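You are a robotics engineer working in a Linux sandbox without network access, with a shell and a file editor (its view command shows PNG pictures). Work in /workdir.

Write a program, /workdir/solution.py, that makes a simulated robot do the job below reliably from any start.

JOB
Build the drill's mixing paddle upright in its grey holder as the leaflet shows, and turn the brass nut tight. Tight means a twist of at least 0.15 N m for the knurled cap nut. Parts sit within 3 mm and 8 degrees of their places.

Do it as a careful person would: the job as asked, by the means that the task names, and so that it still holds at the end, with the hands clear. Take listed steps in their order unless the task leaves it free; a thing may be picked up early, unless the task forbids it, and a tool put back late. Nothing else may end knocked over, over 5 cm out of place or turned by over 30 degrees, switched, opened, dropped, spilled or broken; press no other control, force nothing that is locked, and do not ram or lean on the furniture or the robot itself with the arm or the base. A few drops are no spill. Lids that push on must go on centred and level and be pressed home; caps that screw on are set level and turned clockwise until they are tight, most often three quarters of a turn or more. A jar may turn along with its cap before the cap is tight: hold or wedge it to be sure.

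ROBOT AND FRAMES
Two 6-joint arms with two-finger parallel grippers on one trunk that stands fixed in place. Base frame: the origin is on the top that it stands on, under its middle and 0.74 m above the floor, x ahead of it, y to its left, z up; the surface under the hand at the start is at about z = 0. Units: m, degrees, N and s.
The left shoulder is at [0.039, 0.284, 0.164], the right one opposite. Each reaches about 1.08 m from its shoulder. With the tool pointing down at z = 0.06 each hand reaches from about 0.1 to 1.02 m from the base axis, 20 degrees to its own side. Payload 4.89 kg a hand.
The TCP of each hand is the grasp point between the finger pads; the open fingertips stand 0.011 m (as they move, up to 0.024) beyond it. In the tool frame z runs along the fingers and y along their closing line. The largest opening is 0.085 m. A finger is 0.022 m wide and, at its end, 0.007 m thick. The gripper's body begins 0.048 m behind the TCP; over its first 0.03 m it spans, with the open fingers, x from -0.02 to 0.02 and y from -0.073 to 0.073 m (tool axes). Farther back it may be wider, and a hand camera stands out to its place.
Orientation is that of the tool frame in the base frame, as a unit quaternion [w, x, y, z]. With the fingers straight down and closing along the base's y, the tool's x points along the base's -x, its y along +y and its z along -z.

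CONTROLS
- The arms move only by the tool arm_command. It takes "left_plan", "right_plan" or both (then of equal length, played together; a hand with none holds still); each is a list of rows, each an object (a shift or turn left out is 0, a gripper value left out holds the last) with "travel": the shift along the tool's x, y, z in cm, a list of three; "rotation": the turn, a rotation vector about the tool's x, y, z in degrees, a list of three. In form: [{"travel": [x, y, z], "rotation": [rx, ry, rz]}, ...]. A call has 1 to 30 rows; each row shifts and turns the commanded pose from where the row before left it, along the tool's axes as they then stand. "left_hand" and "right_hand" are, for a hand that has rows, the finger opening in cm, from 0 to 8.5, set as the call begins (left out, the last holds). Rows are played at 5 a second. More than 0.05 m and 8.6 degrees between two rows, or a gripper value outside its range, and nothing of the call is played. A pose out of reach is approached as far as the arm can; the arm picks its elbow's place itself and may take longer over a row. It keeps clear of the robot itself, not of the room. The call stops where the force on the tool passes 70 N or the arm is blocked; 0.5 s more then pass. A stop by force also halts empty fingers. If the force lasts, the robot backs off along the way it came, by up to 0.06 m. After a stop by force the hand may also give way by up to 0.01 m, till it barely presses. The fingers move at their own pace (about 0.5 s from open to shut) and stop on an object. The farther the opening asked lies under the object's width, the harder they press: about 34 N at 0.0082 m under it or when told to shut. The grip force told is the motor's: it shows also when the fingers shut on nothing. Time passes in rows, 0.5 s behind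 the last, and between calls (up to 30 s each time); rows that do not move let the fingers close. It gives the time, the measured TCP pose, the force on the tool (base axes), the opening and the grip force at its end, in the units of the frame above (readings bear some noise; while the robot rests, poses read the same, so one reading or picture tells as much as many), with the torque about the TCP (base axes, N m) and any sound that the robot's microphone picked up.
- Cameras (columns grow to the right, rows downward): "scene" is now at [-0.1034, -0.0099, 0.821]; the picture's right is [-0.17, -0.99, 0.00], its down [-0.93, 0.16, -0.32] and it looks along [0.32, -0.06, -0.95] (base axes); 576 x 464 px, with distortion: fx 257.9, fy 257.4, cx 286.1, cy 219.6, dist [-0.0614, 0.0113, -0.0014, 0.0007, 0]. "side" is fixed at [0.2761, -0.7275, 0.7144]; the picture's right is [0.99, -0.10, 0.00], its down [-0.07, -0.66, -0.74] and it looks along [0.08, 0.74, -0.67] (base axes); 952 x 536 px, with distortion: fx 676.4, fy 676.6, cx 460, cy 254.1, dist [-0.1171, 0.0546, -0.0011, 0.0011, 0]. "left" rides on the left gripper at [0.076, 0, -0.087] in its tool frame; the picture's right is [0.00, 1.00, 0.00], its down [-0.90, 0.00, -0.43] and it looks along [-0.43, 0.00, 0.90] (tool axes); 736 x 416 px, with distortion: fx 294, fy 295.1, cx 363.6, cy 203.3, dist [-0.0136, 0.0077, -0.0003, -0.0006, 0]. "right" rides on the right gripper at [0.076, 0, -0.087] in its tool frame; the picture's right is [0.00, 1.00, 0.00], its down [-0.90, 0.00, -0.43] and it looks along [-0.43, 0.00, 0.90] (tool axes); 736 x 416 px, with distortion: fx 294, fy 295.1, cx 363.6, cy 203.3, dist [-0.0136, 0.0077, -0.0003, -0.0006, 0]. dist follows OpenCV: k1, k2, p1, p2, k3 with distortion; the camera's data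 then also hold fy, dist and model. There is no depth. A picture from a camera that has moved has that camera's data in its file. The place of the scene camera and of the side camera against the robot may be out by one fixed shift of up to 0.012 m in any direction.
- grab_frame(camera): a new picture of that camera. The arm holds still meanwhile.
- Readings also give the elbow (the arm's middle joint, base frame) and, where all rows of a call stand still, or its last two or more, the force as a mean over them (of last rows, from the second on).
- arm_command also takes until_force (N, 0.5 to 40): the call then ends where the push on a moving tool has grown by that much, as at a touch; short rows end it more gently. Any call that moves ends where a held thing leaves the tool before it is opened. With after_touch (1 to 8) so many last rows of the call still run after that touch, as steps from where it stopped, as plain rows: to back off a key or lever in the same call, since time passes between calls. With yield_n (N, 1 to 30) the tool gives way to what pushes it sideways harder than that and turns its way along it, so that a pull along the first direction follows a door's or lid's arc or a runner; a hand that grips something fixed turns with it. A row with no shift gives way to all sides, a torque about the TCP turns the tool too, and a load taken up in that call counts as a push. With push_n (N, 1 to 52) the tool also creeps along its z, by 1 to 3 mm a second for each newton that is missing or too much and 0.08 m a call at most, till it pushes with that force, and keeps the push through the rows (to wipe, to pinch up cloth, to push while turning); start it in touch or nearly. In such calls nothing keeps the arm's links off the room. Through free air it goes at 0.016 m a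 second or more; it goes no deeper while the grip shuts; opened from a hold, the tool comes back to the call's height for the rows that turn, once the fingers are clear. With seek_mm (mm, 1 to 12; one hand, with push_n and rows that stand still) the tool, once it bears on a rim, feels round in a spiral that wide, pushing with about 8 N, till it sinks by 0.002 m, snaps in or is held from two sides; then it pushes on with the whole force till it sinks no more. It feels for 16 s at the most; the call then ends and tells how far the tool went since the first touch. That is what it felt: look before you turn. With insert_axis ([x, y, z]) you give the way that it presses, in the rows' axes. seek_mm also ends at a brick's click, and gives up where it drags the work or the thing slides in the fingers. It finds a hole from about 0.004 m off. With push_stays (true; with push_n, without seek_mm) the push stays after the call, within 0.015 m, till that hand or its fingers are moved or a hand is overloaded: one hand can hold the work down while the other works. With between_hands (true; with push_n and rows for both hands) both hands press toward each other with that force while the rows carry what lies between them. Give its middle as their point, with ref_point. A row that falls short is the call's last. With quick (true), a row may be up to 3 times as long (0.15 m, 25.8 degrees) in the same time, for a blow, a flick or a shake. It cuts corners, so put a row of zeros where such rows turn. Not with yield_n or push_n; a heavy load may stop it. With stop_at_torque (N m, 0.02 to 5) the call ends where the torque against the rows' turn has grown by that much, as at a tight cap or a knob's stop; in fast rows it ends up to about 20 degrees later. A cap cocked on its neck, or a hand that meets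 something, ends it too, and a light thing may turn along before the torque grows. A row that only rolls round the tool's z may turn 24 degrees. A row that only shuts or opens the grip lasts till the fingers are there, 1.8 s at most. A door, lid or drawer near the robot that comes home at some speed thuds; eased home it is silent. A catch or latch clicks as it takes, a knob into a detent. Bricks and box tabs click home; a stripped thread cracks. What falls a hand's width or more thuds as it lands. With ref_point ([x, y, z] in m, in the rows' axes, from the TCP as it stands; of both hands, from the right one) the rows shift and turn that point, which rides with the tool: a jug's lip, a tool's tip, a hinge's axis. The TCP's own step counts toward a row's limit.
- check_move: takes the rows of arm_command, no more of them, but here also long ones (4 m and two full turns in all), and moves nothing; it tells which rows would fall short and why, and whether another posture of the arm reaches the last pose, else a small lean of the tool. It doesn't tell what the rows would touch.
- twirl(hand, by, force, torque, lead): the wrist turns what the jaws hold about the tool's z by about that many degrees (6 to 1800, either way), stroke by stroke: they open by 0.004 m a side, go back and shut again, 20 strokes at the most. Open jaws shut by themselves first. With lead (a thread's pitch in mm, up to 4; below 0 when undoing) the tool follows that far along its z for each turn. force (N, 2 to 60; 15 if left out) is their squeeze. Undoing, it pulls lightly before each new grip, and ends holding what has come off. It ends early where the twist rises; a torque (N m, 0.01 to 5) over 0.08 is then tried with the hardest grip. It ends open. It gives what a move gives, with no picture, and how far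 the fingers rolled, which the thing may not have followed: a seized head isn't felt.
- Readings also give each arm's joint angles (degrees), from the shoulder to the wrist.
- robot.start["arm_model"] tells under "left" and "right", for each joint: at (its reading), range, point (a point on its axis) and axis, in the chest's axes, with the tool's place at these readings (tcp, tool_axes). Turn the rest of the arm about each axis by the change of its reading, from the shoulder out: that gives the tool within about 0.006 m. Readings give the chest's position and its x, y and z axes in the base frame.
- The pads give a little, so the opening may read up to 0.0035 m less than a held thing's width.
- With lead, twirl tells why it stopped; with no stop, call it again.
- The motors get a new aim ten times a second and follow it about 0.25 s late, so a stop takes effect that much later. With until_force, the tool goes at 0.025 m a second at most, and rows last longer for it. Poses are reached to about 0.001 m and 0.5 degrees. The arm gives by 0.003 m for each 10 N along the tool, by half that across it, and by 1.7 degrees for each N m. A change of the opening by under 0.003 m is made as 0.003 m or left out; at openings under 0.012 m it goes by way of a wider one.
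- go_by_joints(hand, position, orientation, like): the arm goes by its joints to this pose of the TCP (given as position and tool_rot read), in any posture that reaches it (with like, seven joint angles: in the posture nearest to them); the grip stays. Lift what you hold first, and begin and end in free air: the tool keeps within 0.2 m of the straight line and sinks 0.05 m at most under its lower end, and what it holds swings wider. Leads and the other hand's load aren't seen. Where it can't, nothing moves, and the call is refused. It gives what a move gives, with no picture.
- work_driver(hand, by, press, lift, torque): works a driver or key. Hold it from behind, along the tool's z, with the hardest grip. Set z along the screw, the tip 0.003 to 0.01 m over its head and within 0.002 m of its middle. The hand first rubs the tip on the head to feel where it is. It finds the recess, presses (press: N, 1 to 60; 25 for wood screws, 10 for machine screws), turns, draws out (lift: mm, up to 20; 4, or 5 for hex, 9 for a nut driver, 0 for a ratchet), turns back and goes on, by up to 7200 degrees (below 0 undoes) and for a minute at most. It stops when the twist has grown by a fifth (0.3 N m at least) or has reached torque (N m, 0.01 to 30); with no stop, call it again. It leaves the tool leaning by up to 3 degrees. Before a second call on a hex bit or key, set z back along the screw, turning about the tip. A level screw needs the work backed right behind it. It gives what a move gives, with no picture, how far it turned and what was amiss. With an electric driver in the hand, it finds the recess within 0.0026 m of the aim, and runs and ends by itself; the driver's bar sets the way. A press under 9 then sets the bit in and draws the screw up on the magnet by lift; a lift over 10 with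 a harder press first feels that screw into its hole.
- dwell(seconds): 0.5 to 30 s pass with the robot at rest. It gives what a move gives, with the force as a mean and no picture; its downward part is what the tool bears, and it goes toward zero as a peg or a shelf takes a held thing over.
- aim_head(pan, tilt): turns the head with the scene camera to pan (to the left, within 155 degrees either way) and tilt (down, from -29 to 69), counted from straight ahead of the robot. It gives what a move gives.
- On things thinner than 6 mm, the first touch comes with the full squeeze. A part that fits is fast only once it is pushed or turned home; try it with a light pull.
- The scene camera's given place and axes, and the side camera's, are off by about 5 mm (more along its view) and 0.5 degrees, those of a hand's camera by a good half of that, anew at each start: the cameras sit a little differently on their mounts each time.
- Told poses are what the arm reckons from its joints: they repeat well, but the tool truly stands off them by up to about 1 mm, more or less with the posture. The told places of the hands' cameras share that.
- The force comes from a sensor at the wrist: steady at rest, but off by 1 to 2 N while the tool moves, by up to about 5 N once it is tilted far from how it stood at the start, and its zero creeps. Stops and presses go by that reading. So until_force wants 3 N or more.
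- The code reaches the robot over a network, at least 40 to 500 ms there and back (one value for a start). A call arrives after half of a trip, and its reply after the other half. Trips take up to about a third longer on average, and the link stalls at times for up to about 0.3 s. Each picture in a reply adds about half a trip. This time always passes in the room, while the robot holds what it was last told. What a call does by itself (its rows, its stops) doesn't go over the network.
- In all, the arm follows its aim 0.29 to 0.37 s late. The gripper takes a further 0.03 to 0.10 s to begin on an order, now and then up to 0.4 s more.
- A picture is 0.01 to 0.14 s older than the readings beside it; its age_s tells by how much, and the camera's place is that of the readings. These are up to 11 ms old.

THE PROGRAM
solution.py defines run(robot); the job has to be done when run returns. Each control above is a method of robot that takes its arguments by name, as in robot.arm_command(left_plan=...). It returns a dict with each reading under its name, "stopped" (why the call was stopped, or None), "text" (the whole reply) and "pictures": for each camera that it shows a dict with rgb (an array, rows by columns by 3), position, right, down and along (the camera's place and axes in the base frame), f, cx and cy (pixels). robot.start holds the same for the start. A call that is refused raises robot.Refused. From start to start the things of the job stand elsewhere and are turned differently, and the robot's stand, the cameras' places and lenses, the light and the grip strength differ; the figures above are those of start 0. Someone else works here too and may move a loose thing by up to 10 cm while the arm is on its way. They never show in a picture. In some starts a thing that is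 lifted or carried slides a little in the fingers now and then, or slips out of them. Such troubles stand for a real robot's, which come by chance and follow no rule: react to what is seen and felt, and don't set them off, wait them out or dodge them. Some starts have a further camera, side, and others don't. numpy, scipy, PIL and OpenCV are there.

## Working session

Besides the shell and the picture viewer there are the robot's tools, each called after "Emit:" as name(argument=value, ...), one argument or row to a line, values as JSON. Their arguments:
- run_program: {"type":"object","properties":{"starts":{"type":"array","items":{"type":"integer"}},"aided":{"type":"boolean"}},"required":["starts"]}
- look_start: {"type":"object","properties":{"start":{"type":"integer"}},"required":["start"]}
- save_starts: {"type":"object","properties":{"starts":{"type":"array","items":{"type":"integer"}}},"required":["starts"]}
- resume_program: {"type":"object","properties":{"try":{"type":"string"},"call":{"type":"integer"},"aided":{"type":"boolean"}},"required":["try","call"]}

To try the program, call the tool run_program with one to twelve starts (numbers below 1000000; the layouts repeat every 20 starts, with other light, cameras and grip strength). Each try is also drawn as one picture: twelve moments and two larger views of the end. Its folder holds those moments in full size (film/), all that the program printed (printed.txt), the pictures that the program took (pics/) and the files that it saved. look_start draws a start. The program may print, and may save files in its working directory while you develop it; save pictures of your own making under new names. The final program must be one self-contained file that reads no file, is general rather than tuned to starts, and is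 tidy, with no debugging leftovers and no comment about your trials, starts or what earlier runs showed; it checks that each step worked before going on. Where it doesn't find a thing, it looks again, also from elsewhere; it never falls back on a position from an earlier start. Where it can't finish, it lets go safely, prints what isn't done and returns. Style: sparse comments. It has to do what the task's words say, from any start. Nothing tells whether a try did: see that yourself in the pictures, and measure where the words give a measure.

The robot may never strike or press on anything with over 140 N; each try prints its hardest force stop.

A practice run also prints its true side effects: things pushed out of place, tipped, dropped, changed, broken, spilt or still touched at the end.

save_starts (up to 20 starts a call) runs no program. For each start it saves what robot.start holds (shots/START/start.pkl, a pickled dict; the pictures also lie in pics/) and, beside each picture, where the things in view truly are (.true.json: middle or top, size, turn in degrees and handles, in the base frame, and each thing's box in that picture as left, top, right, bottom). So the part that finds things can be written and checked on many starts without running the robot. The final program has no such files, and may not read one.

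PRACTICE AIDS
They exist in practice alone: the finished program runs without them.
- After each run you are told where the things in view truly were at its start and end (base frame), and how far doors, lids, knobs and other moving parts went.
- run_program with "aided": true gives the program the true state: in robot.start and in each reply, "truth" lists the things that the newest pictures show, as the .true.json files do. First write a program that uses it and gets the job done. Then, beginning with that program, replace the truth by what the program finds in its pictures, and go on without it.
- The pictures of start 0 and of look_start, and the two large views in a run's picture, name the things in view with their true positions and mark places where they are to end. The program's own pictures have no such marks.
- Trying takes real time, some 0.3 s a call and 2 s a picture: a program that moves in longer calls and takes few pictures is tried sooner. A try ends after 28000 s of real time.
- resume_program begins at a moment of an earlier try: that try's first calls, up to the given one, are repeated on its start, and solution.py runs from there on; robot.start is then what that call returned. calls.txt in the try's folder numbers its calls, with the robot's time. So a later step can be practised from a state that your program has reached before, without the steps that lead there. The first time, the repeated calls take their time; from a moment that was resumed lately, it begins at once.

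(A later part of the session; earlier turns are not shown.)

```bash
cd /workdir && sed -n 271,540p src/e_job.py; cat src/t_dev.py; cat ev2.py
```

```text
    def pick(self, part):
        grip = self.reach_for(part)
        frame = self.scene.where[part]
        way = approach(frame @ grip)
        self.arm.fingers(0)
        if not (self.arm.laden if slant_of(grip) > 50 else self.arm.holds(part)):
            self.arm.fingers(part.hub + SPARE)
            self.arm.go(*way[-2::-1], step=0.02)
            raise Failure(f'the fingers missed the {part.name}')
        self.held, self.in_hand = part, inv(self.arm.tool) @ centred(self.arm.tool, frame)
        self.taken_from = self.scene.where.pop(part), way
        self.arm.go(way[2], step=0.008)
        self.arm.go(way[1], way[0])

    def plan_delivery(self, targets, lift, but=()):
        """The handiest of the (cost, pose) targets to which the held part can be lowered from lift above."""
        hand, solids = hand_points(self.held.hub + SPARE), Solids(self.scene.floor() + self.scene.bodies(*but))

        def tools(frame):
            tool = frame @ inv(self.in_hand)
            return [raised(shift(z=lift) @ tool), *(shift(z=z) @ tool for z in (lift, lift / 2, 0.005))]

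        options = [(cost + heading_cost(frame @ inv(self.in_hand), self.arm.aim), frame) for cost, frame in targets]
        for frame in islice(cheapest(options, lambda frame: crowding(tools(frame), hand, solids)), 25):
            if self.route(*tools(frame)):
                return frame
        raise Failure(f'there is no way to deliver the {self.held.name}')

    def let_go(self):
        self.arm.fingers(self.held.hub + SPARE - 2 * MM)
        self.held = None
        self.arm.go(shift(z=0.02) @ self.arm.aim, step=0.01)
        self.arm.go(raised(self.arm.aim))

    def put_down(self):
        """Stands the held part on a free spot, or else puts it back the way it was taken."""
        part, scene = self.held, self.scene
        frame, way = self.taken_from
        spots = () if part is SHAFT else enumerate(islice(scene.free_spots(part), 20))
        targets = [(0.5 * rank + cost, spot @ stance)
                   for (rank, spot), (cost, stance) in product(spots, stances(part, inv(self.in_hand)))]
        with suppress(Failure):
            frame = self.plan_delivery(targets, 0.1)
            tool = frame @ inv(self.in_hand)
            way = [raised(tool), shift(z=-0.005) @ tool]
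            frame = frame if tilt_of(frame) > 55 else upright(frame, scene.levels(frame, 0).max())
        self.travel(way[0])
        self.arm.move(*way[1:], step=0.004, until_force=4)
        scene.where[part] = frame
        self.let_go()

    def free_hand(self):
        if self.held and self.arm.laden:
            self.arm.go(raised(self.arm.aim), step=0.015)
            self.put_down()
        self.held = None
        self.arm.go(raised(self.arm.aim), step=0.02)

    def make_room(self):
        """Moves aside the parts that the growing paddle would put out of the hand's reach."""
        scene, paddle = self.scene, []
        for count, part in enumerate(PARTS, 1):
            bodies = scene.bodies(*PARTS[:count]) + paddle
            if part in scene.where and not any(self.free_grips(part, scene.where[part], bodies)):
                with suppress(Failure):
                    self.free_hand()
                    self.pick(part)
                    self.put_down()
            paddle += part.envelope.placed(scene.holder @ shift(z=part.seat))

    # building

    def build_in(self, part):
        for retry in range(8):
            try:
                self.free_hand()
                if retry and part not in self.scene.where and self.seated(part):
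                    return
                self.pick(part)
                return self.thread(part)
            except Failure as failure:
                print(f'{part.name}: {failure}')
        raise Failure(f'the {part.name} could not be put on')

    def check_grip(self, part, view, gauged=False):
        fit = fit_held(part, self.arm.tool @ self.in_hand, view, gauged)
        if not self.arm.laden or fit.support < 0.28:
            raise Failure('it is not in the fingers as it was taken')
        self.in_hand = inv(self.arm.tool) @ fit.frame

    def aim_at_stack(self, part, above):
        """Checks the grip and the holder's place from beside it, where the held part does not hide it."""
        scene, arm = self.scene, self.arm
        load = np.vstack([hand_points(part.hub), apply(self.in_hand, part.shape.points)])
        ahead = spin(yaw_of(above @ DOWN))
        asides = [shift(*apply(ahead, np.array([0.07, side, 0]))) @ above for side in (-0.07, 0.07)]
        for aside in sorted(asides, key=lambda aside: norm(aside[:2, 3] - arm.aim[:2, 3])):
            if crowding([aside], load, Solids(scene.bodies())) == 0 and (way := self.route(aside)):
                arm.go(*way)
                view = self.look()
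                self.check_grip(part, view)
                if not scene.track_holder([view], part.shape.solids.placed(arm.tool @ self.in_hand)):
                    self.put_down()
                    self.find_holder()
                    raise Failure('the holder was not where it had been')
                return

    def thread(self, part):
        scene, arm, as_taken = self.scene, self.arm, self.in_hand
        hover = (HOLDER_TOP if part is SHAFT else SHAFT_TOP) + 0.025

        def best_turn():
            target = scene.holder @ shift(z=self.lowest(part))
            targets = [(0, target @ spin(turn)) for turn in range(0, 360, part.period or 15)]
            return inv(target) @ self.plan_delivery(targets, hover - target[2, 3], but=[SHAFT])

        def tool_for(turn, z):
            return scene.holder @ turn @ shift(z=z) @ inv(self.in_hand)

        if slant_of(self.in_hand) < STEEP:
            self.aim_at_stack(part, raised(tool_for(best_turn(), hover)))
        elif part is not SHAFT:
            raise Failure('it has to be stood up and taken from above')
        turn = best_turn()
        self.travel(tool_for(turn, hover))
        for retry, twist in enumerate((0, 0, 6, -6, 12, -12, 22, -22) if part.period else (0, 0, 0)):
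            self.check_grip(part, self.look())
            if part is SHAFT and (retry or abs((inv(as_taken) @ self.in_hand)[2, 3]) > 2 * MM):
                self.gauge_shaft(tool_for(turn, hover))
            arm.settle(tool_for(turn @ spin(twist), hover - 0.01))
            if self.lower_nut() if part is NUT else self.lower(part):
                self.let_go()
                if not self.seated(part):
                    raise Failure('it is not on its seat')
                return
            arm.go(shift(z=hover - self.foot()) @ arm.aim, step=0.01)
        raise Failure('it does not go on')

    def gauge_shaft(self, above):
        """How far the shaft has slid is hard to see from above, so its foot is felt on the holder's top."""
        self.arm.go(above, shift(*self.scene.holder[:3, 0] * 0.02) @ above, step=0.01)
        self.touch_down(HOLDER_TOP - 0.025)
        self.in_hand = self.in_hand @ shift(z=HOLDER_TOP - self.foot())
        self.arm.go(shift(z=0.02) @ self.arm.aim, step=0.01)
        self.check_grip(SHAFT, self.look(), gauged=True)

    def foot(self):
        return (self.arm.tool @ self.in_hand)[2, 3]

    def lowest(self, part):
        """How far down the hand can take the part before the stud meets the palm; it slides the rest."""
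        if part is SHAFT:
            return part.seat
        grip_point = apply(inv(self.in_hand), UP * (FINGERTIP - 8 * MM))[2]
        return max(part.seat, SHAFT_TOP - PALM - 12 * MM - grip_point)

    def touch_down(self, z):
        self.arm.move(shift(z=z - self.foot()) @ self.arm.aim, step=0.004, until_force=4)
        if not self.arm.laden:
            raise Failure('it left the fingers')

    def feel_round(self):
        aim = self.arm.aim
        self.arm.move(aim, aim, push_n=10, seek_mm=4, insert_axis=(-aim[2, :3]).tolist())

    def lower(self, part):
        """Lowers the held part by touch, feeling round where it catches; tells whether it is well engaged."""
        lowest = self.lowest(part)
        for seeks_left in (2, 1, 0):
            self.touch_down(lowest - 0.003 * (lowest == part.seat))
            if self.foot() < lowest + 0.005 or not seeks_left:
                return self.foot() < (HOLDER_TOP - 0.015 if part is SHAFT else SHAFT_TOP - 0.022)
            self.feel_round()

    def lower_nut(self):
        """The nut has caught the thread if a light pull brings the paddle's weight along."""
        alone = self.arm.weigh()
        for seeks_left in (1, 0):
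            self.touch_down(NUT.seat - 0.003)
            self.arm.go(shift(z=0.005) @ self.arm.aim, step=0.003)
            caught = self.arm.weigh() > alone + 1.2
            self.touch_down(NUT.seat - 0.003)
            if caught or not seeks_left:
                return caught
            self.feel_round()

    def seated(self, part):
        """Looks at the part's seat. The nut may still be loose on its stud; blades may sit on the wrong flats."""
        scene, height = self.scene, part.seat + 5 * MM * (part is NUT)
        for turn in (0, 90):
            views = [self.look_at_stack(turn)]
            for twist in range(0, part.period or 1, 60):
                found = scene.fit_built(part, scene.holder @ spin(twist) @ shift(z=height), views)
                if found is not None and abs(found[2, 3] - height) < 3 * MM:
                    yaw = yaw_of(inv(scene.holder) @ found)
                    scene.where[part] = scene.holder @ spin(yaw) @ shift(z=height)
                    if part is PROPELLER and abs(wrap(yaw, part.period)) > 30:
                        return False
                    scene.built.append(part)
                    scene.track_holder(views)
                    return True
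        return False

    def grip_nut(self):
        """Brings the open fingers plumb round the nut on its stud."""
        grip = shift(z=NUT.height - NUT.bite + 3 * MM) @ DOWN @ shift(z=-FINGERTIP)
        for heading in (MID_HEADING, MID_HEADING - 50, MID_HEADING + 50):
            tool = shift(*self.scene.where[NUT][:3, 3]) @ spin(heading) @ grip
            if way := self.route(shift(z=0.03) @ tool, tool):
                self.arm.go(*way[:-1], opening=NUT.hub + SPARE)
                self.arm.settle(shift(z=0.02) @ tool)
                if self.arm.move(tool, step=0.004, until_force=5):
                    return
        raise Failure('the fingers did not get round the nut')

    def tighten(self):
        self.grip_nut()
        for _ in range(8):
            if 'rose to the torque' in self.arm.twirl(by=720, force=15, torque=0.25, lead=0.8):
                break
        else:
            raise Failure('the nut did not get tight')
        self.arm.go(raised(self.arm.aim), step=0.02)
        self.scene.where[NUT] = at_height(self.scene.where[NUT], NUT.seat)
        self.tight = True

    def inspect(self):
        """Checks the top parts' heights; gives the blades' turn against the holder."""
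        views, twists = [self.look_at_stack(), self.look_at_stack(80)], []
        self.scene.track_holder(views)
        for part in (NUT, PROPELLER, TURBINE):
            found = self.scene.fit_built(part, self.scene.where[part], views)
            if found is None or abs(found[2, 3] - part.seat) > 3 * MM:
                raise Failure(f'the {part.name} is not seen on its seat')
            twists.append(wrap(yaw_of(inv(self.scene.holder) @ found), 60))
        return np.mean(twists[1:])

    def square_up(self):
        """Tightening turns the paddle to the end of its play in the socket; this eases it back to the middle."""
        for _ in range(3):
            twist = self.inspect()
            if abs(twist) < 3.5:
                return
            self.grip_nut()
            self.arm.fingers(NUT.hub - 4 * MM)
            self.arm.move(self.arm.aim @ spin(twist), turn=1, stop_at_torque=0.06)
            self.arm.fingers(NUT.hub + SPARE)
            self.arm.go(raised(self.arm.aim), step=0.02)


def run(robot):
    job = Job(robot)
    try:
        job.run()
        print('The paddle is built and its nut is tight.')
    except (Failure, robot.Refused) as failure:
        left = [part.name for part in PARTS if not job.scene or part not in job.scene.built]
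        print(f'Stopped: {failure}. Not done:', ', '.join(left + ['tightening the nut'] * (not job.tight)))
        with suppress(Failure, robot.Refused):
            job.free_hand()


# ---- dev harness
import pickle, builtins, time, traceback
np.set_printoptions(suppress=True, precision=1, linewidth=220)
LOG = open('log.txt', 'w'); TRUTH = {}; LOOKS = []; JOB = []
TRUE = {'shaft': 'paddle shaft', 'splash guard': 'splash guard', 'long spacer': 'long spacer', 'turbine': 'six-blade turbine', 'short spacer': 'short spacer', 'propeller': 'three-blade propeller', 'cap nut': 'knurled cap nut'}
def log(*a): builtins.print(*a, file=LOG, flush=True)
def print(*a): log('PRINT', *a); builtins.print(*a)
def fr(f): return '%s tilt %.1f yaw %.1f' % (f[:3, 3] * 1000, tilt_of(f), yaw_of(f))
def tr(part):
    t = TRUTH.get(TRUE[part.name])
    return 'true c %s yaw %s tilt %s' % (np.array(t['centre']) * 1000, t['yaw'], t['tilt']) if t else ''
def pf(part, f): return 'c %s yaw %.1f tilt %.1f' % (apply(f, UP * part.height / 2) * 1000, yaw_of(f), tilt_of(f))
class Spy:
    def __init__(s, robot): s.r = robot; s.start = robot.start; s.Refused = robot.Refused; s.n = 0
    def __getattr__(s, name):
        def call(**kw):
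            s.n += 1; r = getattr(s.r, name)(**kw)
            for t in r.get('truth') or []: TRUTH[t['name']] = t
            extra = [l for l in r['text'].split('\n') if not l.startswith(('t:', 'left', 'right', 'chest', 'head', 'truth'))]
            if name == 'check_move':
                if 'every row is in reach' not in r['text']: log('   #%d check' % s.n, r['text'][:260].replace('\n', ' '))
            elif name == 'grab_frame':
                a = JOB[0].arm; LOOKS.append(dict(tag=traceback.extract_stack()[-3].name, truth=r.get('truth'), tool=a.tool, opening=a.read('opening'), mount=JOB[0].mount.copy(), call=s.n)); pickle.dump(LOOKS, open('log.pkl', 'wb'))
                log('   #%d look %d' % (s.n, len(LOOKS) - 1))
            else:
                w, x, y, z = r['right_tool_rot']; f = pose(r['right_position'], Rotation.from_quat([x, y, z, w]).as_rotvec(degrees=True))
                log('   #%d t%.0f' % (s.n, r['t']), name if name != 'arm_command' else '', {k: v for k, v in kw.items() if 'plan' not in k and k != 'insert_axis'} or '', fr(f @ DOWN), 'F', r['right_wrist_force'], 'M', r['right_moment'], 'op', r['right_opening'], ' '.join(extra)[:200])
            return r
        return call
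def spy(cls, name, after):
    old = getattr(cls, name)
    def new(s, *a, **k):
        try: out = old(s, *a, **k)
        except Failure as e: log(name, 'FAILED', e); raise
        log(name, after(s, out, *a, **k)); return out
    setattr(cls, name, new)
spy(Scene, 'track', lambda s, o, p, v: '%s %s %s | %s' % (p.name, o, pf(p, s.where[p]), tr(p)))
spy(Scene, 'search', lambda s, o, p, v, fallen=False: '%s %s %s %s | %s' % (p.name, 'fallen' * fallen, o, pf(p, s.where[p]) if p in s.where else '', tr(p)))
spy(Scene, 'track_holder', lambda s, o, *a: '%s %s | %s' % (o, fr(s.holder), TRUTH.get('paddle holder', {}).get('centre')))
spy(Scene, 'fit_built', lambda s, o, p, f, v: '%s %s | %s' % (p.name, o is not None and pf(p, o), tr(p)))
spy(Job, 'check_grip', lambda s, o, p, v, gauged=False: '%s | %s' % (pf(p, s.arm.tool @ s.in_hand), tr(p)))
spy(Job, 'plan_pick', lambda s, o, p: '== %s lean %.0f z %.1f' % (p.name, tilt_of(o[0] @ DOWN), o[0][2, 3] * 1000))
spy(Job, 'inspect', lambda s, o: '%.1f | %s' % (o, [(k, t['yaw']) for k, t in TRUTH.items() if k in ('paddle holder', 'paddle shaft', 'six-blade turbine', 'three-blade propeller', 'knurled cap nut')]))
spy(Arm, 'weigh', lambda s, o: '%.2f' % o)
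_fit_held = fit_held
def fit_held(part, frame, view, gauged):
    f = _fit_held(part, frame, view, gauged); d = inv(frame) @ f.frame
    log('  held support %.2f %s shift %s turn %s' % (f.support, 'slid' if f.slack[0] > 0.002 else 'steady', ((apply(f.frame, UP * part.height) - apply(frame, UP * part.height)) @ view.tool[:3, :3]) * 1000, turn_of(d))); return f
_best_fit = best_fit
def best_fit(shape, frames, views, *a, **k):
    f = _best_fit(shape, frames, views, *a, **k); who = traceback.extract_stack()[-2].name
    if who in ('fit_built', 'track_holder'): log('  margin', who, ([p.name for p in PARTS if p.shape is shape] + ['stack%d' % len(JOB[0].scene.built)])[0].replace(' ', '_'), '%.2f' % f.support)
    return f
_init = Job.__init__
def init(s, robot): _init(s, robot); JOB.append(s)
Job.__init__ = init
_run = run
def run(robot):
    try: _run(Spy(robot))
    except Exception: log(traceback.format_exc()); print(traceback.format_exc()[-300:])
import subprocess,sys,re
out=subprocess.run(['python3','ev.py',sys.argv[1]],capture_output=True,text=True).stdout
for blk in re.split(r'\n(?=start)',out):
    head,*rest=blk.replace(': ',':\n    ',1).split('\n'); rest=[r.strip() for r in rest if r.strip() and not r.strip().startswith('weigh')]
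    if rest: print(head,' | '.join(r[:110] for r in rest[:9]),'...' if len(rest)>9 else '')
```

```bash
cd /workdir && ./mk.sh src/t_dev.py
```

```text
1467 solution.py
```

Emit:
run_program(
  starts=[330,331,332,333,334,335,336,337,338,339,340,341],
)

```text
start 330: the program ran to its end; ended at 452 s after 241 calls; force stops 0; side effects: none; picture: runs/043_start330/film.png
truly, at the start (base frame, m): paddle holder middle [0.194, -0.179, 0.019], turned -106.0 degrees; paddle shaft middle [0.225, -0.03, 0.114], turned -90.0 degrees; splash guard middle [0.243, 0.146, 0.019], turned -11.0 degrees; long spacer middle [0.23, 0.045, 0.031], turned -90.0 degrees; six-blade turbine middle [0.101, 0.243, 0.012], turned -126.0 degrees; short spacer middle [0.165, 0.045, 0.018], turned -90.0 degrees; three-blade propeller middle [0.105, 0.077, 0.02], turned -70.0 degrees; knurled cap nut middle [0.143, -0.009, 0.017], turned 70.0 degrees; paddle leaflet middle [0.439, 0.074, 0.133], turned -84.0 degrees
truly, at the end (base frame, m): paddle holder middle [0.194, -0.179, 0.019], turned -106.0 degrees; paddle shaft middle [0.194, -0.179, 0.111], turned -105.0 degrees; splash guard middle [0.193, -0.179, 0.084], turned -8.0 degrees; long spacer middle [0.193, -0.179, 0.118], turned -77.0 degrees; six-blade turbine middle [0.194, -0.179, 0.152], turned -107.0 degrees; short spacer middle [0.193, -0.179, 0.174], turned -83.0 degrees; three-blade propeller middle [0.193, -0.182, 0.196], turned -105.0 degrees; knurled cap nut middle [0.194, -0.179, 0.218], turned 88.0 degrees; paddle parts board middle [0.17, 0.075, 0.02], turned -90.0 degrees; paddle leaflet middle [0.439, 0.074, 0.133], turned -84.0 degrees
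The paddle is built and its nut is tight.

start 331: the program ran to its end; ended at 512 s after 247 calls; force stops 0; side effects: none; picture: runs/043_start331/film.png
truly, at the start (base frame, m): paddle holder middle [0.19, -0.183, 0.019], turned -101.0 degrees; paddle shaft middle [0.225, -0.03, 0.114], turned -90.0 degrees; splash guard middle [0.238, 0.202, 0.019], turned -123.0 degrees; long spacer middle [0.234, 0.017, 0.031], turned -178.0 degrees; six-blade turbine middle [0.058, 0.183, 0.018], turned -175.0 degrees; short spacer middle [0.163, -0.007, 0.018], turned -138.0 degrees; three-blade propeller middle [0.121, 0.088, 0.02], turned -153.0 degrees; knurled cap nut middle [0.081, -0.156, 0.009], turned -43.0 degrees; paddle leaflet middle [0.454, 0.034, 0.133], turned -93.0 degrees
truly, at the end (base frame, m): paddle holder middle [0.19, -0.183, 0.019], turned -101.0 degrees; paddle shaft middle [0.19, -0.183, 0.111], turned -100.0 degrees; splash guard middle [0.19, -0.182, 0.084], turned -115.0 degrees; long spacer middle [0.19, -0.183, 0.118], turned 141.0 degrees; six-blade turbine middle [0.19, -0.183, 0.152], turned -162.0 degrees; short spacer middle [0.19, -0.183, 0.174], turned -118.0 degrees; three-blade propeller middle [0.189, -0.186, 0.196], turned -101.0 degrees; knurled cap nut middle [0.19, -0.183, 0.218], turned -143.0 degrees; paddle leaflet middle [0.454, 0.034, 0.133], turned -93.0 degrees; paddle parts board middle [0.17, 0.075, 0.02], turned -90.0 degrees
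The paddle is built and its nut is tight.

start 332: the program ran to its end; ended at 544 s after 246 calls; force stops 0; side effects: none; picture: runs/043_start332/film.png
truly, at the start (base frame, m): paddle holder middle [0.208, -0.154, 0.019], turned -117.0 degrees; paddle shaft middle [0.225, -0.03, 0.114], turned -90.0 degrees; splash guard middle [0.236, 0.173, 0.019], turned -120.0 degrees; long spacer middle [0.223, 0.018, 0.031], turned 85.0 degrees; six-blade turbine middle [0.098, 0.198, 0.02], turned 93.0 degrees; short spacer middle [0.123, -0.148, 0.01], turned -6.0 degrees; three-blade propeller middle [0.105, 0.077, 0.02], turned -70.0 degrees; knurled cap nut middle [0.103, 0.019, 0.017], turned 26.0 degrees; paddle leaflet middle [0.455, 0.053, 0.133], turned -79.0 degrees
truly, at the end (base frame, m): paddle holder middle [0.208, -0.154, 0.019], turned -117.0 degrees; paddle shaft middle [0.208, -0.154, 0.111], turned -116.0 degrees; splash guard middle [0.208, -0.153, 0.084], turned -115.0 degrees; long spacer middle [0.208, -0.153, 0.118], turned 52.0 degrees; six-blade turbine middle [0.208, -0.154, 0.152], turned 63.0 degrees; short spacer middle [0.208, -0.154, 0.174], turned 51.0 degrees; three-blade propeller middle [0.206, -0.157, 0.196], turned -116.0 degrees; knurled cap nut middle [0.208, -0.154, 0.218], turned 25.0 degrees; paddle leaflet middle [0.455, 0.053, 0.133], turned -79.0 degrees; paddle parts board middle [0.17, 0.075, 0.02], turned -90.0 degrees
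The paddle is built and its nut is tight.

start 333: the program ran to its end; ended at 502 s after 239 calls; force stops 0; side effects: none; picture: runs/043_start333/film.png
truly, at the start (base frame, m): paddle holder middle [0.161, -0.178, 0.019], turned -9.0 degrees; paddle shaft middle [0.225, -0.03, 0.114], turned -90.0 degrees; splash guard middle [0.165, 0.178, 0.019], turned -90.0 degrees; long spacer middle [0.243, 0.012, 0.031], turned 133.0 degrees; six-blade turbine middle [0.054, 0.257, 0.012], turned -166.0 degrees; short spacer middle [0.165, 0.045, 0.018], turned -90.0 degrees; three-blade propeller middle [0.105, 0.077, 0.02], turned -70.0 degrees; knurled cap nut middle [0.155, -0.024, 0.017], turned -81.0 degrees; paddle leaflet middle [0.41, 0.053, 0.133], turned -88.0 degrees
truly, at the end (base frame, m): paddle holder middle [0.161, -0.178, 0.019], turned -9.0 degrees; paddle shaft middle [0.161, -0.178, 0.111], turned -68.0 degrees; splash guard middle [0.161, -0.178, 0.084], turned -95.0 degrees; long spacer middle [0.161, -0.178, 0.118], turned 105.0 degrees; six-blade turbine middle [0.161, -0.178, 0.152], turned 171.0 degrees; short spacer middle [0.161, -0.178, 0.174], turned -87.0 degrees; three-blade propeller middle [0.159, -0.18, 0.196], turned -128.0 degrees; knurled cap nut middle [0.161, -0.178, 0.218], turned -40.0 degrees; paddle leaflet middle [0.41, 0.053, 0.133], turned -88.0 degrees; paddle parts board middle [0.17, 0.075, 0.02], turned -90.0 degrees
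The paddle is built and its nut is tight.

start 334: the program ran to its end; ended at 466 s after 239 calls; force stops 0; side effects: none; picture: runs/043_start334/film.png
truly, at the start (base frame, m): paddle holder middle [0.224, -0.19, 0.019], turned -28.0 degrees; paddle shaft middle [0.225, -0.03, 0.114], turned -90.0 degrees; splash guard middle [0.24, 0.139, 0.019], turned 20.0 degrees; long spacer middle [0.264, 0.017, 0.031], turned -162.0 degrees; six-blade turbine middle [0.074, 0.169, 0.02], turned -78.0 degrees; short spacer middle [0.158, -0.005, 0.018], turned -166.0 degrees; three-blade propeller middle [0.095, 0.077, 0.02], turned -94.0 degrees; knurled cap nut middle [0.151, -0.058, 0.017], turned -118.0 degrees; paddle leaflet middle [0.459, 0.029, 0.133], turned -94.0 degrees
truly, at the end (base frame, m): paddle holder middle [0.224, -0.19, 0.019], turned -28.0 degrees; paddle shaft middle [0.224, -0.19, 0.111], turned -86.0 degrees; splash guard middle [0.224, -0.191, 0.084], turned 23.0 degrees; long spacer middle [0.224, -0.19, 0.118], turned -175.0 degrees; six-blade turbine middle [0.224, -0.19, 0.152], turned -88.0 degrees; short spacer middle [0.224, -0.19, 0.174], turned 179.0 degrees; three-blade propeller middle [0.221, -0.192, 0.196], turned -145.0 degrees; knurled cap nut middle [0.224, -0.19, 0.218], turned -113.0 degrees; paddle leaflet middle [0.459, 0.029, 0.133], turned -94.0 degrees; paddle parts board middle [0.17, 0.075, 0.02], turned -90.0 degrees
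The paddle is built and its nut is tight.

start 335: the program ran to its end; ended at 556 s after 255 calls; force stops 0; side effects: none; picture: runs/043_start335/film.png
truly, at the start (base frame, m): paddle holder middle [0.224, -0.261, 0.019], turned 167.0 degrees; paddle shaft middle [0.225, -0.08, 0.114], turned -90.0 degrees; splash guard middle [0.26, 0.154, 0.019], turned -91.0 degrees; long spacer middle [0.314, -0.036, 0.023], turned 92.0 degrees; six-blade turbine middle [0.122, 0.215, 0.012], turned -131.0 degrees; short spacer middle [0.167, -0.025, 0.018], turned -149.0 degrees; three-blade propeller middle [0.104, 0.013, 0.02], turned -176.0 degrees; knurled cap nut middle [0.086, -0.175, 0.009], turned 126.0 degrees; paddle leaflet middle [0.458, -0.026, 0.133], turned -85.0 degrees
truly, at the end (base frame, m): paddle holder middle [0.224, -0.261, 0.019], turned 167.0 degrees; paddle shaft middle [0.224, -0.261, 0.111], turned -69.0 degrees; splash guard middle [0.224, -0.261, 0.084], turned -83.0 degrees; long spacer middle [0.224, -0.261, 0.118], turned 104.0 degrees; six-blade turbine middle [0.224, -0.261, 0.152], turned 167.0 degrees; short spacer middle [0.224, -0.261, 0.174], turned 167.0 degrees; three-blade propeller middle [0.226, -0.258, 0.196], turned 49.0 degrees; knurled cap nut middle [0.224, -0.261, 0.218], turned 74.0 degrees; paddle leaflet middle [0.458, -0.026, 0.133], turned -85.0 degrees; paddle parts board middle [0.171, 0.025, 0.02], turned -90.0 degrees
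turbine: the fingers missed the turbine
The paddle is built and its nut is tight.

start 336: the program ran to its end; ended at 474 s after 241 calls; force stops 0; side effects: none; picture: runs/043_start336/film.png
truly, at the start (base frame, m): paddle holder middle [0.167, -0.164, 0.019], turned 10.0 degrees; paddle shaft middle [0.225, -0.03, 0.114], turned -90.0 degrees; splash guard middle [0.221, 0.223, 0.018], turned -107.0 degrees; long spacer middle [0.23, 0.045, 0.031], turned -90.0 degrees; six-blade turbine middle [0.09, 0.224, 0.018], turned -50.0 degrees; short spacer middle [0.08, -0.136, 0.01], turned -82.0 degrees; three-blade propeller middle [0.105, 0.077, 0.02], turned -70.0 degrees; knurled cap nut middle [0.149, -0.031, 0.017], turned -69.0 degrees; paddle leaflet middle [0.411, 0.091, 0.133], turned -89.0 degrees
truly, at the end (base frame, m): paddle holder middle [0.167, -0.164, 0.019], turned 10.0 degrees; paddle shaft middle [0.168, -0.163, 0.111], turned -109.0 degrees; splash guard middle [0.168, -0.164, 0.084], turned -104.0 degrees; long spacer middle [0.168, -0.164, 0.118], turned -87.0 degrees; six-blade turbine middle [0.168, -0.163, 0.152], turned -51.0 degrees; short spacer middle [0.168, -0.163, 0.174], turned -47.0 degrees; three-blade propeller middle [0.171, -0.163, 0.196], turned 11.0 degrees; knurled cap nut middle [0.168, -0.163, 0.218], turned -62.0 degrees; paddle parts board middle [0.17, 0.075, 0.02], turned -90.0 degrees; paddle leaflet middle [0.411, 0.091, 0.133], turned -89.0 degrees
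The paddle is built and its nut is tight.

start 337: the program ran to its end; ended at 479 s after 252 calls; force stops 0; side effects: none; picture: runs/043_start337/film.png
truly, at the start (base frame, m): paddle holder middle [0.214, -0.171, 0.019], turned 58.0 degrees; paddle shaft middle [0.225, -0.03, 0.114], turned -90.0 degrees; splash guard middle [0.247, 0.236, 0.017], turned -5.0 degrees; long spacer middle [0.299, 0.015, 0.023], turned -169.0 degrees; six-blade turbine middle [0.067, 0.26, 0.012], turned -56.0 degrees; short spacer middle [0.165, 0.045, 0.018], turned -90.0 degrees; three-blade propeller middle [0.105, 0.077, 0.02], turned -70.0 degrees; knurled cap nut middle [0.152, -0.026, 0.017], turned -63.0 degrees; paddle leaflet middle [0.432, 0.029, 0.133], turned -87.0 degrees
truly, at the end (base frame, m): paddle holder middle [0.214, -0.171, 0.019], turned 58.0 degrees; paddle shaft middle [0.214, -0.171, 0.111], turned -122.0 degrees; splash guard middle [0.214, -0.172, 0.084], turned -8.0 degrees; long spacer middle [0.214, -0.171, 0.118], turned -169.0 degrees; six-blade turbine middle [0.214, -0.171, 0.152], turned -62.0 degrees; short spacer middle [0.214, -0.171, 0.174], turned -92.0 degrees; three-blade propeller middle [0.216, -0.174, 0.196], turned -62.0 degrees; knurled cap nut middle [0.214, -0.171, 0.218], turned -63.0 degrees; paddle leaflet middle [0.432, 0.029, 0.133], turned -87.0 degrees; paddle parts board middle [0.171, 0.075, 0.02], turned -90.0 degrees
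The paddle is built and its nut is tight.

start 338: the program ran to its end; ended at 525 s after 245 calls; force stops 0; side effects: none; picture: runs/043_start338/film.png
truly, at the start (base frame, m): paddle holder middle [0.215, -0.172, 0.019], turned -12.0 degrees; paddle shaft middle [0.225, -0.03, 0.114], turned -90.0 degrees; splash guard middle [0.226, 0.217, 0.019], turned -156.0 degrees; long spacer middle [0.242, 0.007, 0.031], turned -171.0 degrees; six-blade turbine middle [0.078, 0.178, 0.02], turned -23.0 degrees; short spacer middle [0.071, -0.137, 0.01], turned -81.0 degrees; three-blade propeller middle [0.105, 0.077, 0.02], turned -70.0 degrees; knurled cap nut middle [0.176, -0.002, 0.017], turned 29.0 degrees; paddle leaflet middle [0.452, 0.04, 0.133], turned -78.0 degrees
truly, at the end (base frame, m): paddle holder middle [0.215, -0.172, 0.019], turned -12.0 degrees; paddle shaft middle [0.215, -0.172, 0.111], turned -70.0 degrees; splash guard middle [0.215, -0.172, 0.084], turned -158.0 degrees; long spacer middle [0.215, -0.172, 0.118], turned -177.0 degrees; six-blade turbine middle [0.215, -0.172, 0.152], turned -12.0 degrees; short spacer middle [0.215, -0.172, 0.174], turned -92.0 degrees; three-blade propeller middle [0.218, -0.173, 0.196], turned -10.0 degrees; knurled cap nut middle [0.215, -0.172, 0.218], turned -39.0 degrees; paddle leaflet middle [0.452, 0.04, 0.133], turned -78.0 degrees; paddle parts board middle [0.17, 0.075, 0.02], turned -90.0 degrees
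The paddle is built and its nut is tight.

start 339: the program ran to its end; ended at 461 s after 246 calls; force stops 0; side effects: none; picture: runs/043_start339/film.png
truly, at the start (base frame, m): paddle holder middle [0.175, -0.217, 0.019], turned 153.0 degrees; paddle shaft middle [0.225, -0.03, 0.114], turned -90.0 degrees; splash guard middle [0.241, 0.233, 0.017], turned -118.0 degrees; long spacer middle [0.23, 0.045, 0.031], turned -90.0 degrees; six-blade turbine middle [0.213, 0.108, 0.02], turned -102.0 degrees; short spacer middle [0.107, 0.018, 0.018], turned 142.0 degrees; three-blade propeller middle [0.111, 0.075, 0.02], turned -103.0 degrees; knurled cap nut middle [0.089, -0.055, 0.017], turned -44.0 degrees; paddle leaflet middle [0.449, 0.036, 0.133], turned -94.0 degrees
truly, at the end (base frame, m): paddle holder middle [0.175, -0.217, 0.019], turned 153.0 degrees; paddle shaft middle [0.175, -0.216, 0.111], turned -86.0 degrees; splash guard middle [0.175, -0.216, 0.084], turned -115.0 degrees; long spacer middle [0.175, -0.217, 0.118], turned -85.0 degrees; six-blade turbine middle [0.175, -0.216, 0.152], turned -87.0 degrees; short spacer middle [0.175, -0.216, 0.174], turned 145.0 degrees; three-blade propeller middle [0.175, -0.22, 0.196], turned -86.0 degrees; knurled cap nut middle [0.175, -0.216, 0.218], turned -8.0 degrees; paddle leaflet middle [0.449, 0.036, 0.133], turned -94.0 degrees; paddle parts board middle [0.17, 0.075, 0.02], turned -90.0 degrees
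The paddle is built and its nut is tight.

start 340: the program ran to its end; ended at 526 s after 243 calls; force stops 0; side effects: none; picture: runs/043_start340/film.png
truly, at the start (base frame, m): paddle holder middle [0.207, -0.211, 0.019], turned -161.0 degrees; paddle shaft middle [0.225, -0.03, 0.114], turned -90.0 degrees; splash guard middle [0.22, 0.171, 0.019], turned -151.0 degrees; long spacer middle [0.23, 0.045, 0.031], turned -90.0 degrees; six-blade turbine middle [0.084, 0.16, 0.02], turned -172.0 degrees; short spacer middle [0.129, 0.015, 0.018], turned -177.0 degrees; three-blade propeller middle [0.14, 0.065, 0.02], turned 8.0 degrees; knurled cap nut middle [0.153, -0.056, 0.017], turned 76.0 degrees; paddle leaflet middle [0.445, 0.029, 0.133], turned -90.0 degrees
truly, at the end (base frame, m): paddle holder middle [0.207, -0.211, 0.019], turned -161.0 degrees; paddle shaft middle [0.207, -0.211, 0.111], turned -100.0 degrees; splash guard middle [0.207, -0.211, 0.084], turned -147.0 degrees; long spacer middle [0.207, -0.211, 0.118], turned -88.0 degrees; six-blade turbine middle [0.207, -0.211, 0.152], turned -162.0 degrees; short spacer middle [0.207, -0.211, 0.174], turned -174.0 degrees; three-blade propeller middle [0.208, -0.208, 0.196], turned 80.0 degrees; knurled cap nut middle [0.207, -0.211, 0.218], turned 89.0 degrees; paddle leaflet middle [0.445, 0.029, 0.133], turned -90.0 degrees; paddle parts board middle [0.17, 0.075, 0.02], turned -90.0 degrees
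The paddle is built and its nut is tight.

start 341: the program ran to its end; ended at 446 s after 241 calls; force stops 0; side effects: none; picture: runs/043_start341/film.png
truly, at the start (base frame, m): paddle holder middle [0.2, -0.211, 0.019], turned 135.0 degrees; paddle shaft middle [0.225, -0.03, 0.114], turned -90.0 degrees; splash guard middle [0.197, 0.194, 0.019], turned 135.0 degrees; long spacer middle [0.23, 0.045, 0.031], turned -90.0 degrees; six-blade turbine middle [0.075, 0.177, 0.02], turned 137.0 degrees; short spacer middle [0.166, -0.032, 0.018], turned -156.0 degrees; three-blade propeller middle [0.137, 0.069, 0.02], turned 38.0 degrees; knurled cap nut middle [0.102, -0.063, 0.017], turned -98.0 degrees; paddle leaflet middle [0.414, 0.089, 0.133], turned -89.0 degrees
truly, at the end (base frame, m): paddle holder middle [0.199, -0.211, 0.019], turned 135.0 degrees; paddle shaft middle [0.2, -0.21, 0.111], turned -104.0 degrees; splash guard middle [0.2, -0.21, 0.084], turned 138.0 degrees; long spacer middle [0.2, -0.21, 0.118], turned -76.0 degrees; six-blade turbine middle [0.2, -0.21, 0.152], turned 135.0 degrees; short spacer middle [0.2, -0.21, 0.174], turned -126.0 degrees; three-blade propeller middle [0.203, -0.209, 0.196], turned 16.0 degrees; knurled cap nut middle [0.2, -0.21, 0.218], turned -61.0 degrees; paddle parts board middle [0.17, 0.075, 0.02], turned -90.0 degrees; paddle leaflet middle [0.414, 0.089, 0.133], turned -89.0 degrees
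The paddle is built and its nut is tight.
```

```bash
cd /workdir && python3 ev2.py 043; cat ev.py; grep -n -B22 -A16 "missed the turbine" runs/043_start335/log.txt | cut -c1-230
```

```text
start331: slid short spacer 0.38 [0.1 0.3 0.1] [ 0.  -0.1  0. ] 
start332: slid short spacer 0.54 [-3.1  0.6  4.4] [ 0.3  0.5 -0. ] | seek short spacer #152 
start335: slid splash guard 0.72 [0.2 0.2 6. ] [ 0.7 -0.6  0. ] | slid splash guard 0.68 [ 0.2 -0.   6.2] [-0.2  0.1  0. ] | turbine: the fingers missed the turbine | track turbine lost | search turbine  True c [109.2 292.6  12. ] yaw 48.3 tilt 0.0 | 
start336: slid turbine 0.66 [-1.4  0.5  6. ] [-2.7  2.6 -5.2] | slid short spacer 0.54 [-3.8  0.3  3.8] [ 0.7  1.9 -0. ] 
start339: slid cap nut 0.68 [0.8 0.5 0.4] [ 1.4 -7.9  0. ] 
import sys,glob,re
for d in sorted(glob.glob('runs/%s_start*'%sys.argv[1]),key=lambda d:int(d.split('start')[1])):
    L=open(d+'/log.txt').read().split('\n'); out=[]; part=None; t0=None; op=None; last=''
    for l in L:
        if l.startswith('plan_pick =='): part=l.split('== ')[1].split(' lean')[0]
        m=re.match(r'   #(\d+) t(\d+) .*?\[(.*?)\] tilt.* op ([\d.]+)',l)
        if m:
            t=int(m[2]); o=float(m[4])
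            if "'right_hand': 0}" in l: t0=t; op=o; p0=m[3]
            elif 'right_hand' in l or 'twirl' in l: t0=None
            elif t0 is not None and (abs(o-op)>0.0015 or 'left the tool' in l): out.append('GRIP %s #%s +%ds op %.1f->%.1f from [%s] at [%s] %s'%(part,m[1],t-t0,op*1e3,o*1e3,p0,m[3],'thud'*('thud' in l))); op=o
            if 'seek_mm' in l: out.append('seek %s #%s'%(part,m[1]))
        m=re.match(r'  held support (\S+) (\w+) shift \[(.*?)\] turn \[(.*?)\]',l)
        if m:
            s=[abs(float(x)) for x in m[3].split()]; r=[abs(float(x)) for x in m[4].split()]
            if max(s)>3 or max(r)>5 or float(m[1])<0.4: out.append('slid %s %s [%s] [%s]'%(part,m[1],m[3],m[4]))
        if 'leant on' in l or 'passed its limit' in l or l.startswith(('weigh','DROP','search')) and not (l.startswith('search') and part is None): out.append(l[:150] if l[0]!=' ' else 'HIT '+l[:90])
        if l.startswith('PRINT') and 'is tight' not in l: out.append(l[6:120])
        if re.match(r'track [a-z ]+ False',l): out.append(l[:6]+part+' lost')
    print(d.split('_')[1]+':','\n    '.join(out))
114-   #96 t142  {'until_force': 4} [ 223.8 -261.7  175.5] tilt 0.3 yaw 52.0 F [-0.3, 0.3, 0.3] M [-0.04, -0.05, 0.01] op 0.0176 
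115-   #97 t143  {'right_hand': 3.2} [ 223.8 -261.7  175.5] tilt 0.3 yaw 52.0 F [-0.3, 0.3, 0.4] M [-0.04, -0.07, 0.01] op 0.0317 
116-   #98 t144   [ 223.9 -261.7  196.1] tilt 0.3 yaw 52.0 F [-0.3, 0.2, 0.1] M [-0.03, -0.04, -0.02] op 0.0317 
117-   #99 t146   [ 223.8 -261.8  300.4] tilt 0.3 yaw 52.0 F [-0.4, 0.3, -0.1] M [-0.04, -0.07, 0.0] op 0.0317 
118-   #101 t150  {'right_hand': 8.5} [ 264.6 -292.1  275.4] tilt 0.1 yaw 142.1 F [-0.3, 0.6, 0.0] M [-0.09, -0.06, 0.02] op 0.0848 
119-   #102 look 20
120-  margin fit_built long_spacer 0.71
121-fit_built long spacer c [ 224.3 -261.7  116.8] yaw 171.6 tilt 0.0 | 
122-  margin track_holder stack3 0.72
123-track_holder True [ 224.4 -261.5   -0. ] tilt 0.0 yaw 167.2 | None
124-   #103 t151   [ 264.3 -292.4  300.1] tilt 0.1 yaw 141.9 F [-0.3, 0.5, -0.3] M [-0.08, -0.05, -0.03] op 0.0848 
125-plan_pick == turbine lean 0 z 38.5
126-   #105 t156  {'right_hand': 3.7000000000000006} [125.2 214.7 299.6] tilt 0.2 yaw 48.5 F [-0.2, 0.0, -0.1] M [0.01, -0.05, 0.01] op 0.0367 
127-   #106 look 21
128-track turbine True c [122.7 214.1  12. ] yaw 49.0 tilt 0.0 | 
129-   #107 t158   [123.4 214.8  97.1] tilt 0.3 yaw 49.0 F [-0.2, 0.5, -0.2] M [-0.07, -0.03, 0.01] op 0.0367 
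130-   #108 look 22
131-track turbine True c [122.4 214.2  12. ] yaw 48.8 tilt 0.0 | 
132-   #109 t162  {'until_force': 6} [123.2 214.6  39.9] tilt 0.1 yaw 49.0 F [-0.5, 0.1, 0.3] M [-0.02, -0.07, 0.01] op 0.0367 
133-   #110 t163  {'right_hand': 0} [123.2 214.6  39.7] tilt 0.1 yaw 49.0 F [-0.4, 0.2, 0.5] M [-0.03, -0.05, 0.01] op 0.0 
134-   #111 t165  {'right_hand': 3.7000000000000006} [123.2 214.6  39.7] tilt 0.1 yaw 49.0 F [-0.5, 0.1, 0.6] M [-0.01, -0.07, 0.01] op 0.0367 
135-   #112 t169   [121.9 213.4 299.5] tilt 0.2 yaw 48.7 F [-0.5, 0.5, -0.2] M [-0.07, -0.09, -0.02] op 0.0367 
136:PRINT turbine: the fingers missed the turbine
137-   #113 t170   [121.9 213.4 299.4] tilt 0.2 yaw 48.7 F [-0.6, 0.6, -0.1] M [-0.08, -0.1, -0.02] op 0.0367 
138-plan_pick == turbine lean 0 z 38.5
139-   #115 t171  {'right_hand': 3.7000000000000006} [121.9 213.4 299.4] tilt 0.2 yaw 48.7 F [-0.6, 0.6, -0.1] M [-0.08, -0.1, -0.01] op 0.0367 
140-   #116 look 23
141-track turbine False c [122.4 214.2  12. ] yaw 48.8 tilt 0.0 | 
142-search turbine  True c [109.2 292.6  12. ] yaw 48.3 tilt 0.0 | 
143-plan_pick == turbine lean 8 z 39.8
144-   #118 t174  {'right_hand': 3.7000000000000006} [105.5 284.8 299.8] tilt 8.3 yaw 68.0 F [0.1, 0.1, 0.1] M [-0.03, 0.01, 0.0] op 0.0367 
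145-   #119 look 24
146-track turbine True c [109.2 292.6  12. ] yaw 48.2 tilt 0.0 | 
147-   #120 t177   [106.3 285.   97.2] tilt 8.2 yaw 68.0 F [0.0, 0.0, 0.0] M [0.01, 0.01, 0.0] op 0.0367 
148-   #121 look 25
149-track turbine True c [108.7 292.8  12. ] yaw 48.2 tilt 0.0 | 
150-   #122 t180  {'until_force': 6} [107.4 291.1  39.8] tilt 8.3 yaw 68.0 F [-0.2, 0.2, -0.2] M [-0.02, -0.02, 0.01] op 0.0367 
151-   #123 t182  {'right_hand': 0} [107.4 291.1  39.7] tilt 8.3 yaw 68.0 F [-0.4, 0.1, -0.3] M [-0.02, -0.04, 0.0] op 0.0203 
152-   #124 t183   [107.3 290.7  57.2] tilt 8.3 yaw 68.0 F [-0.7, 0.4, -0.4] M [-0.05, -0.1, -0.04] op 0.0203 
```

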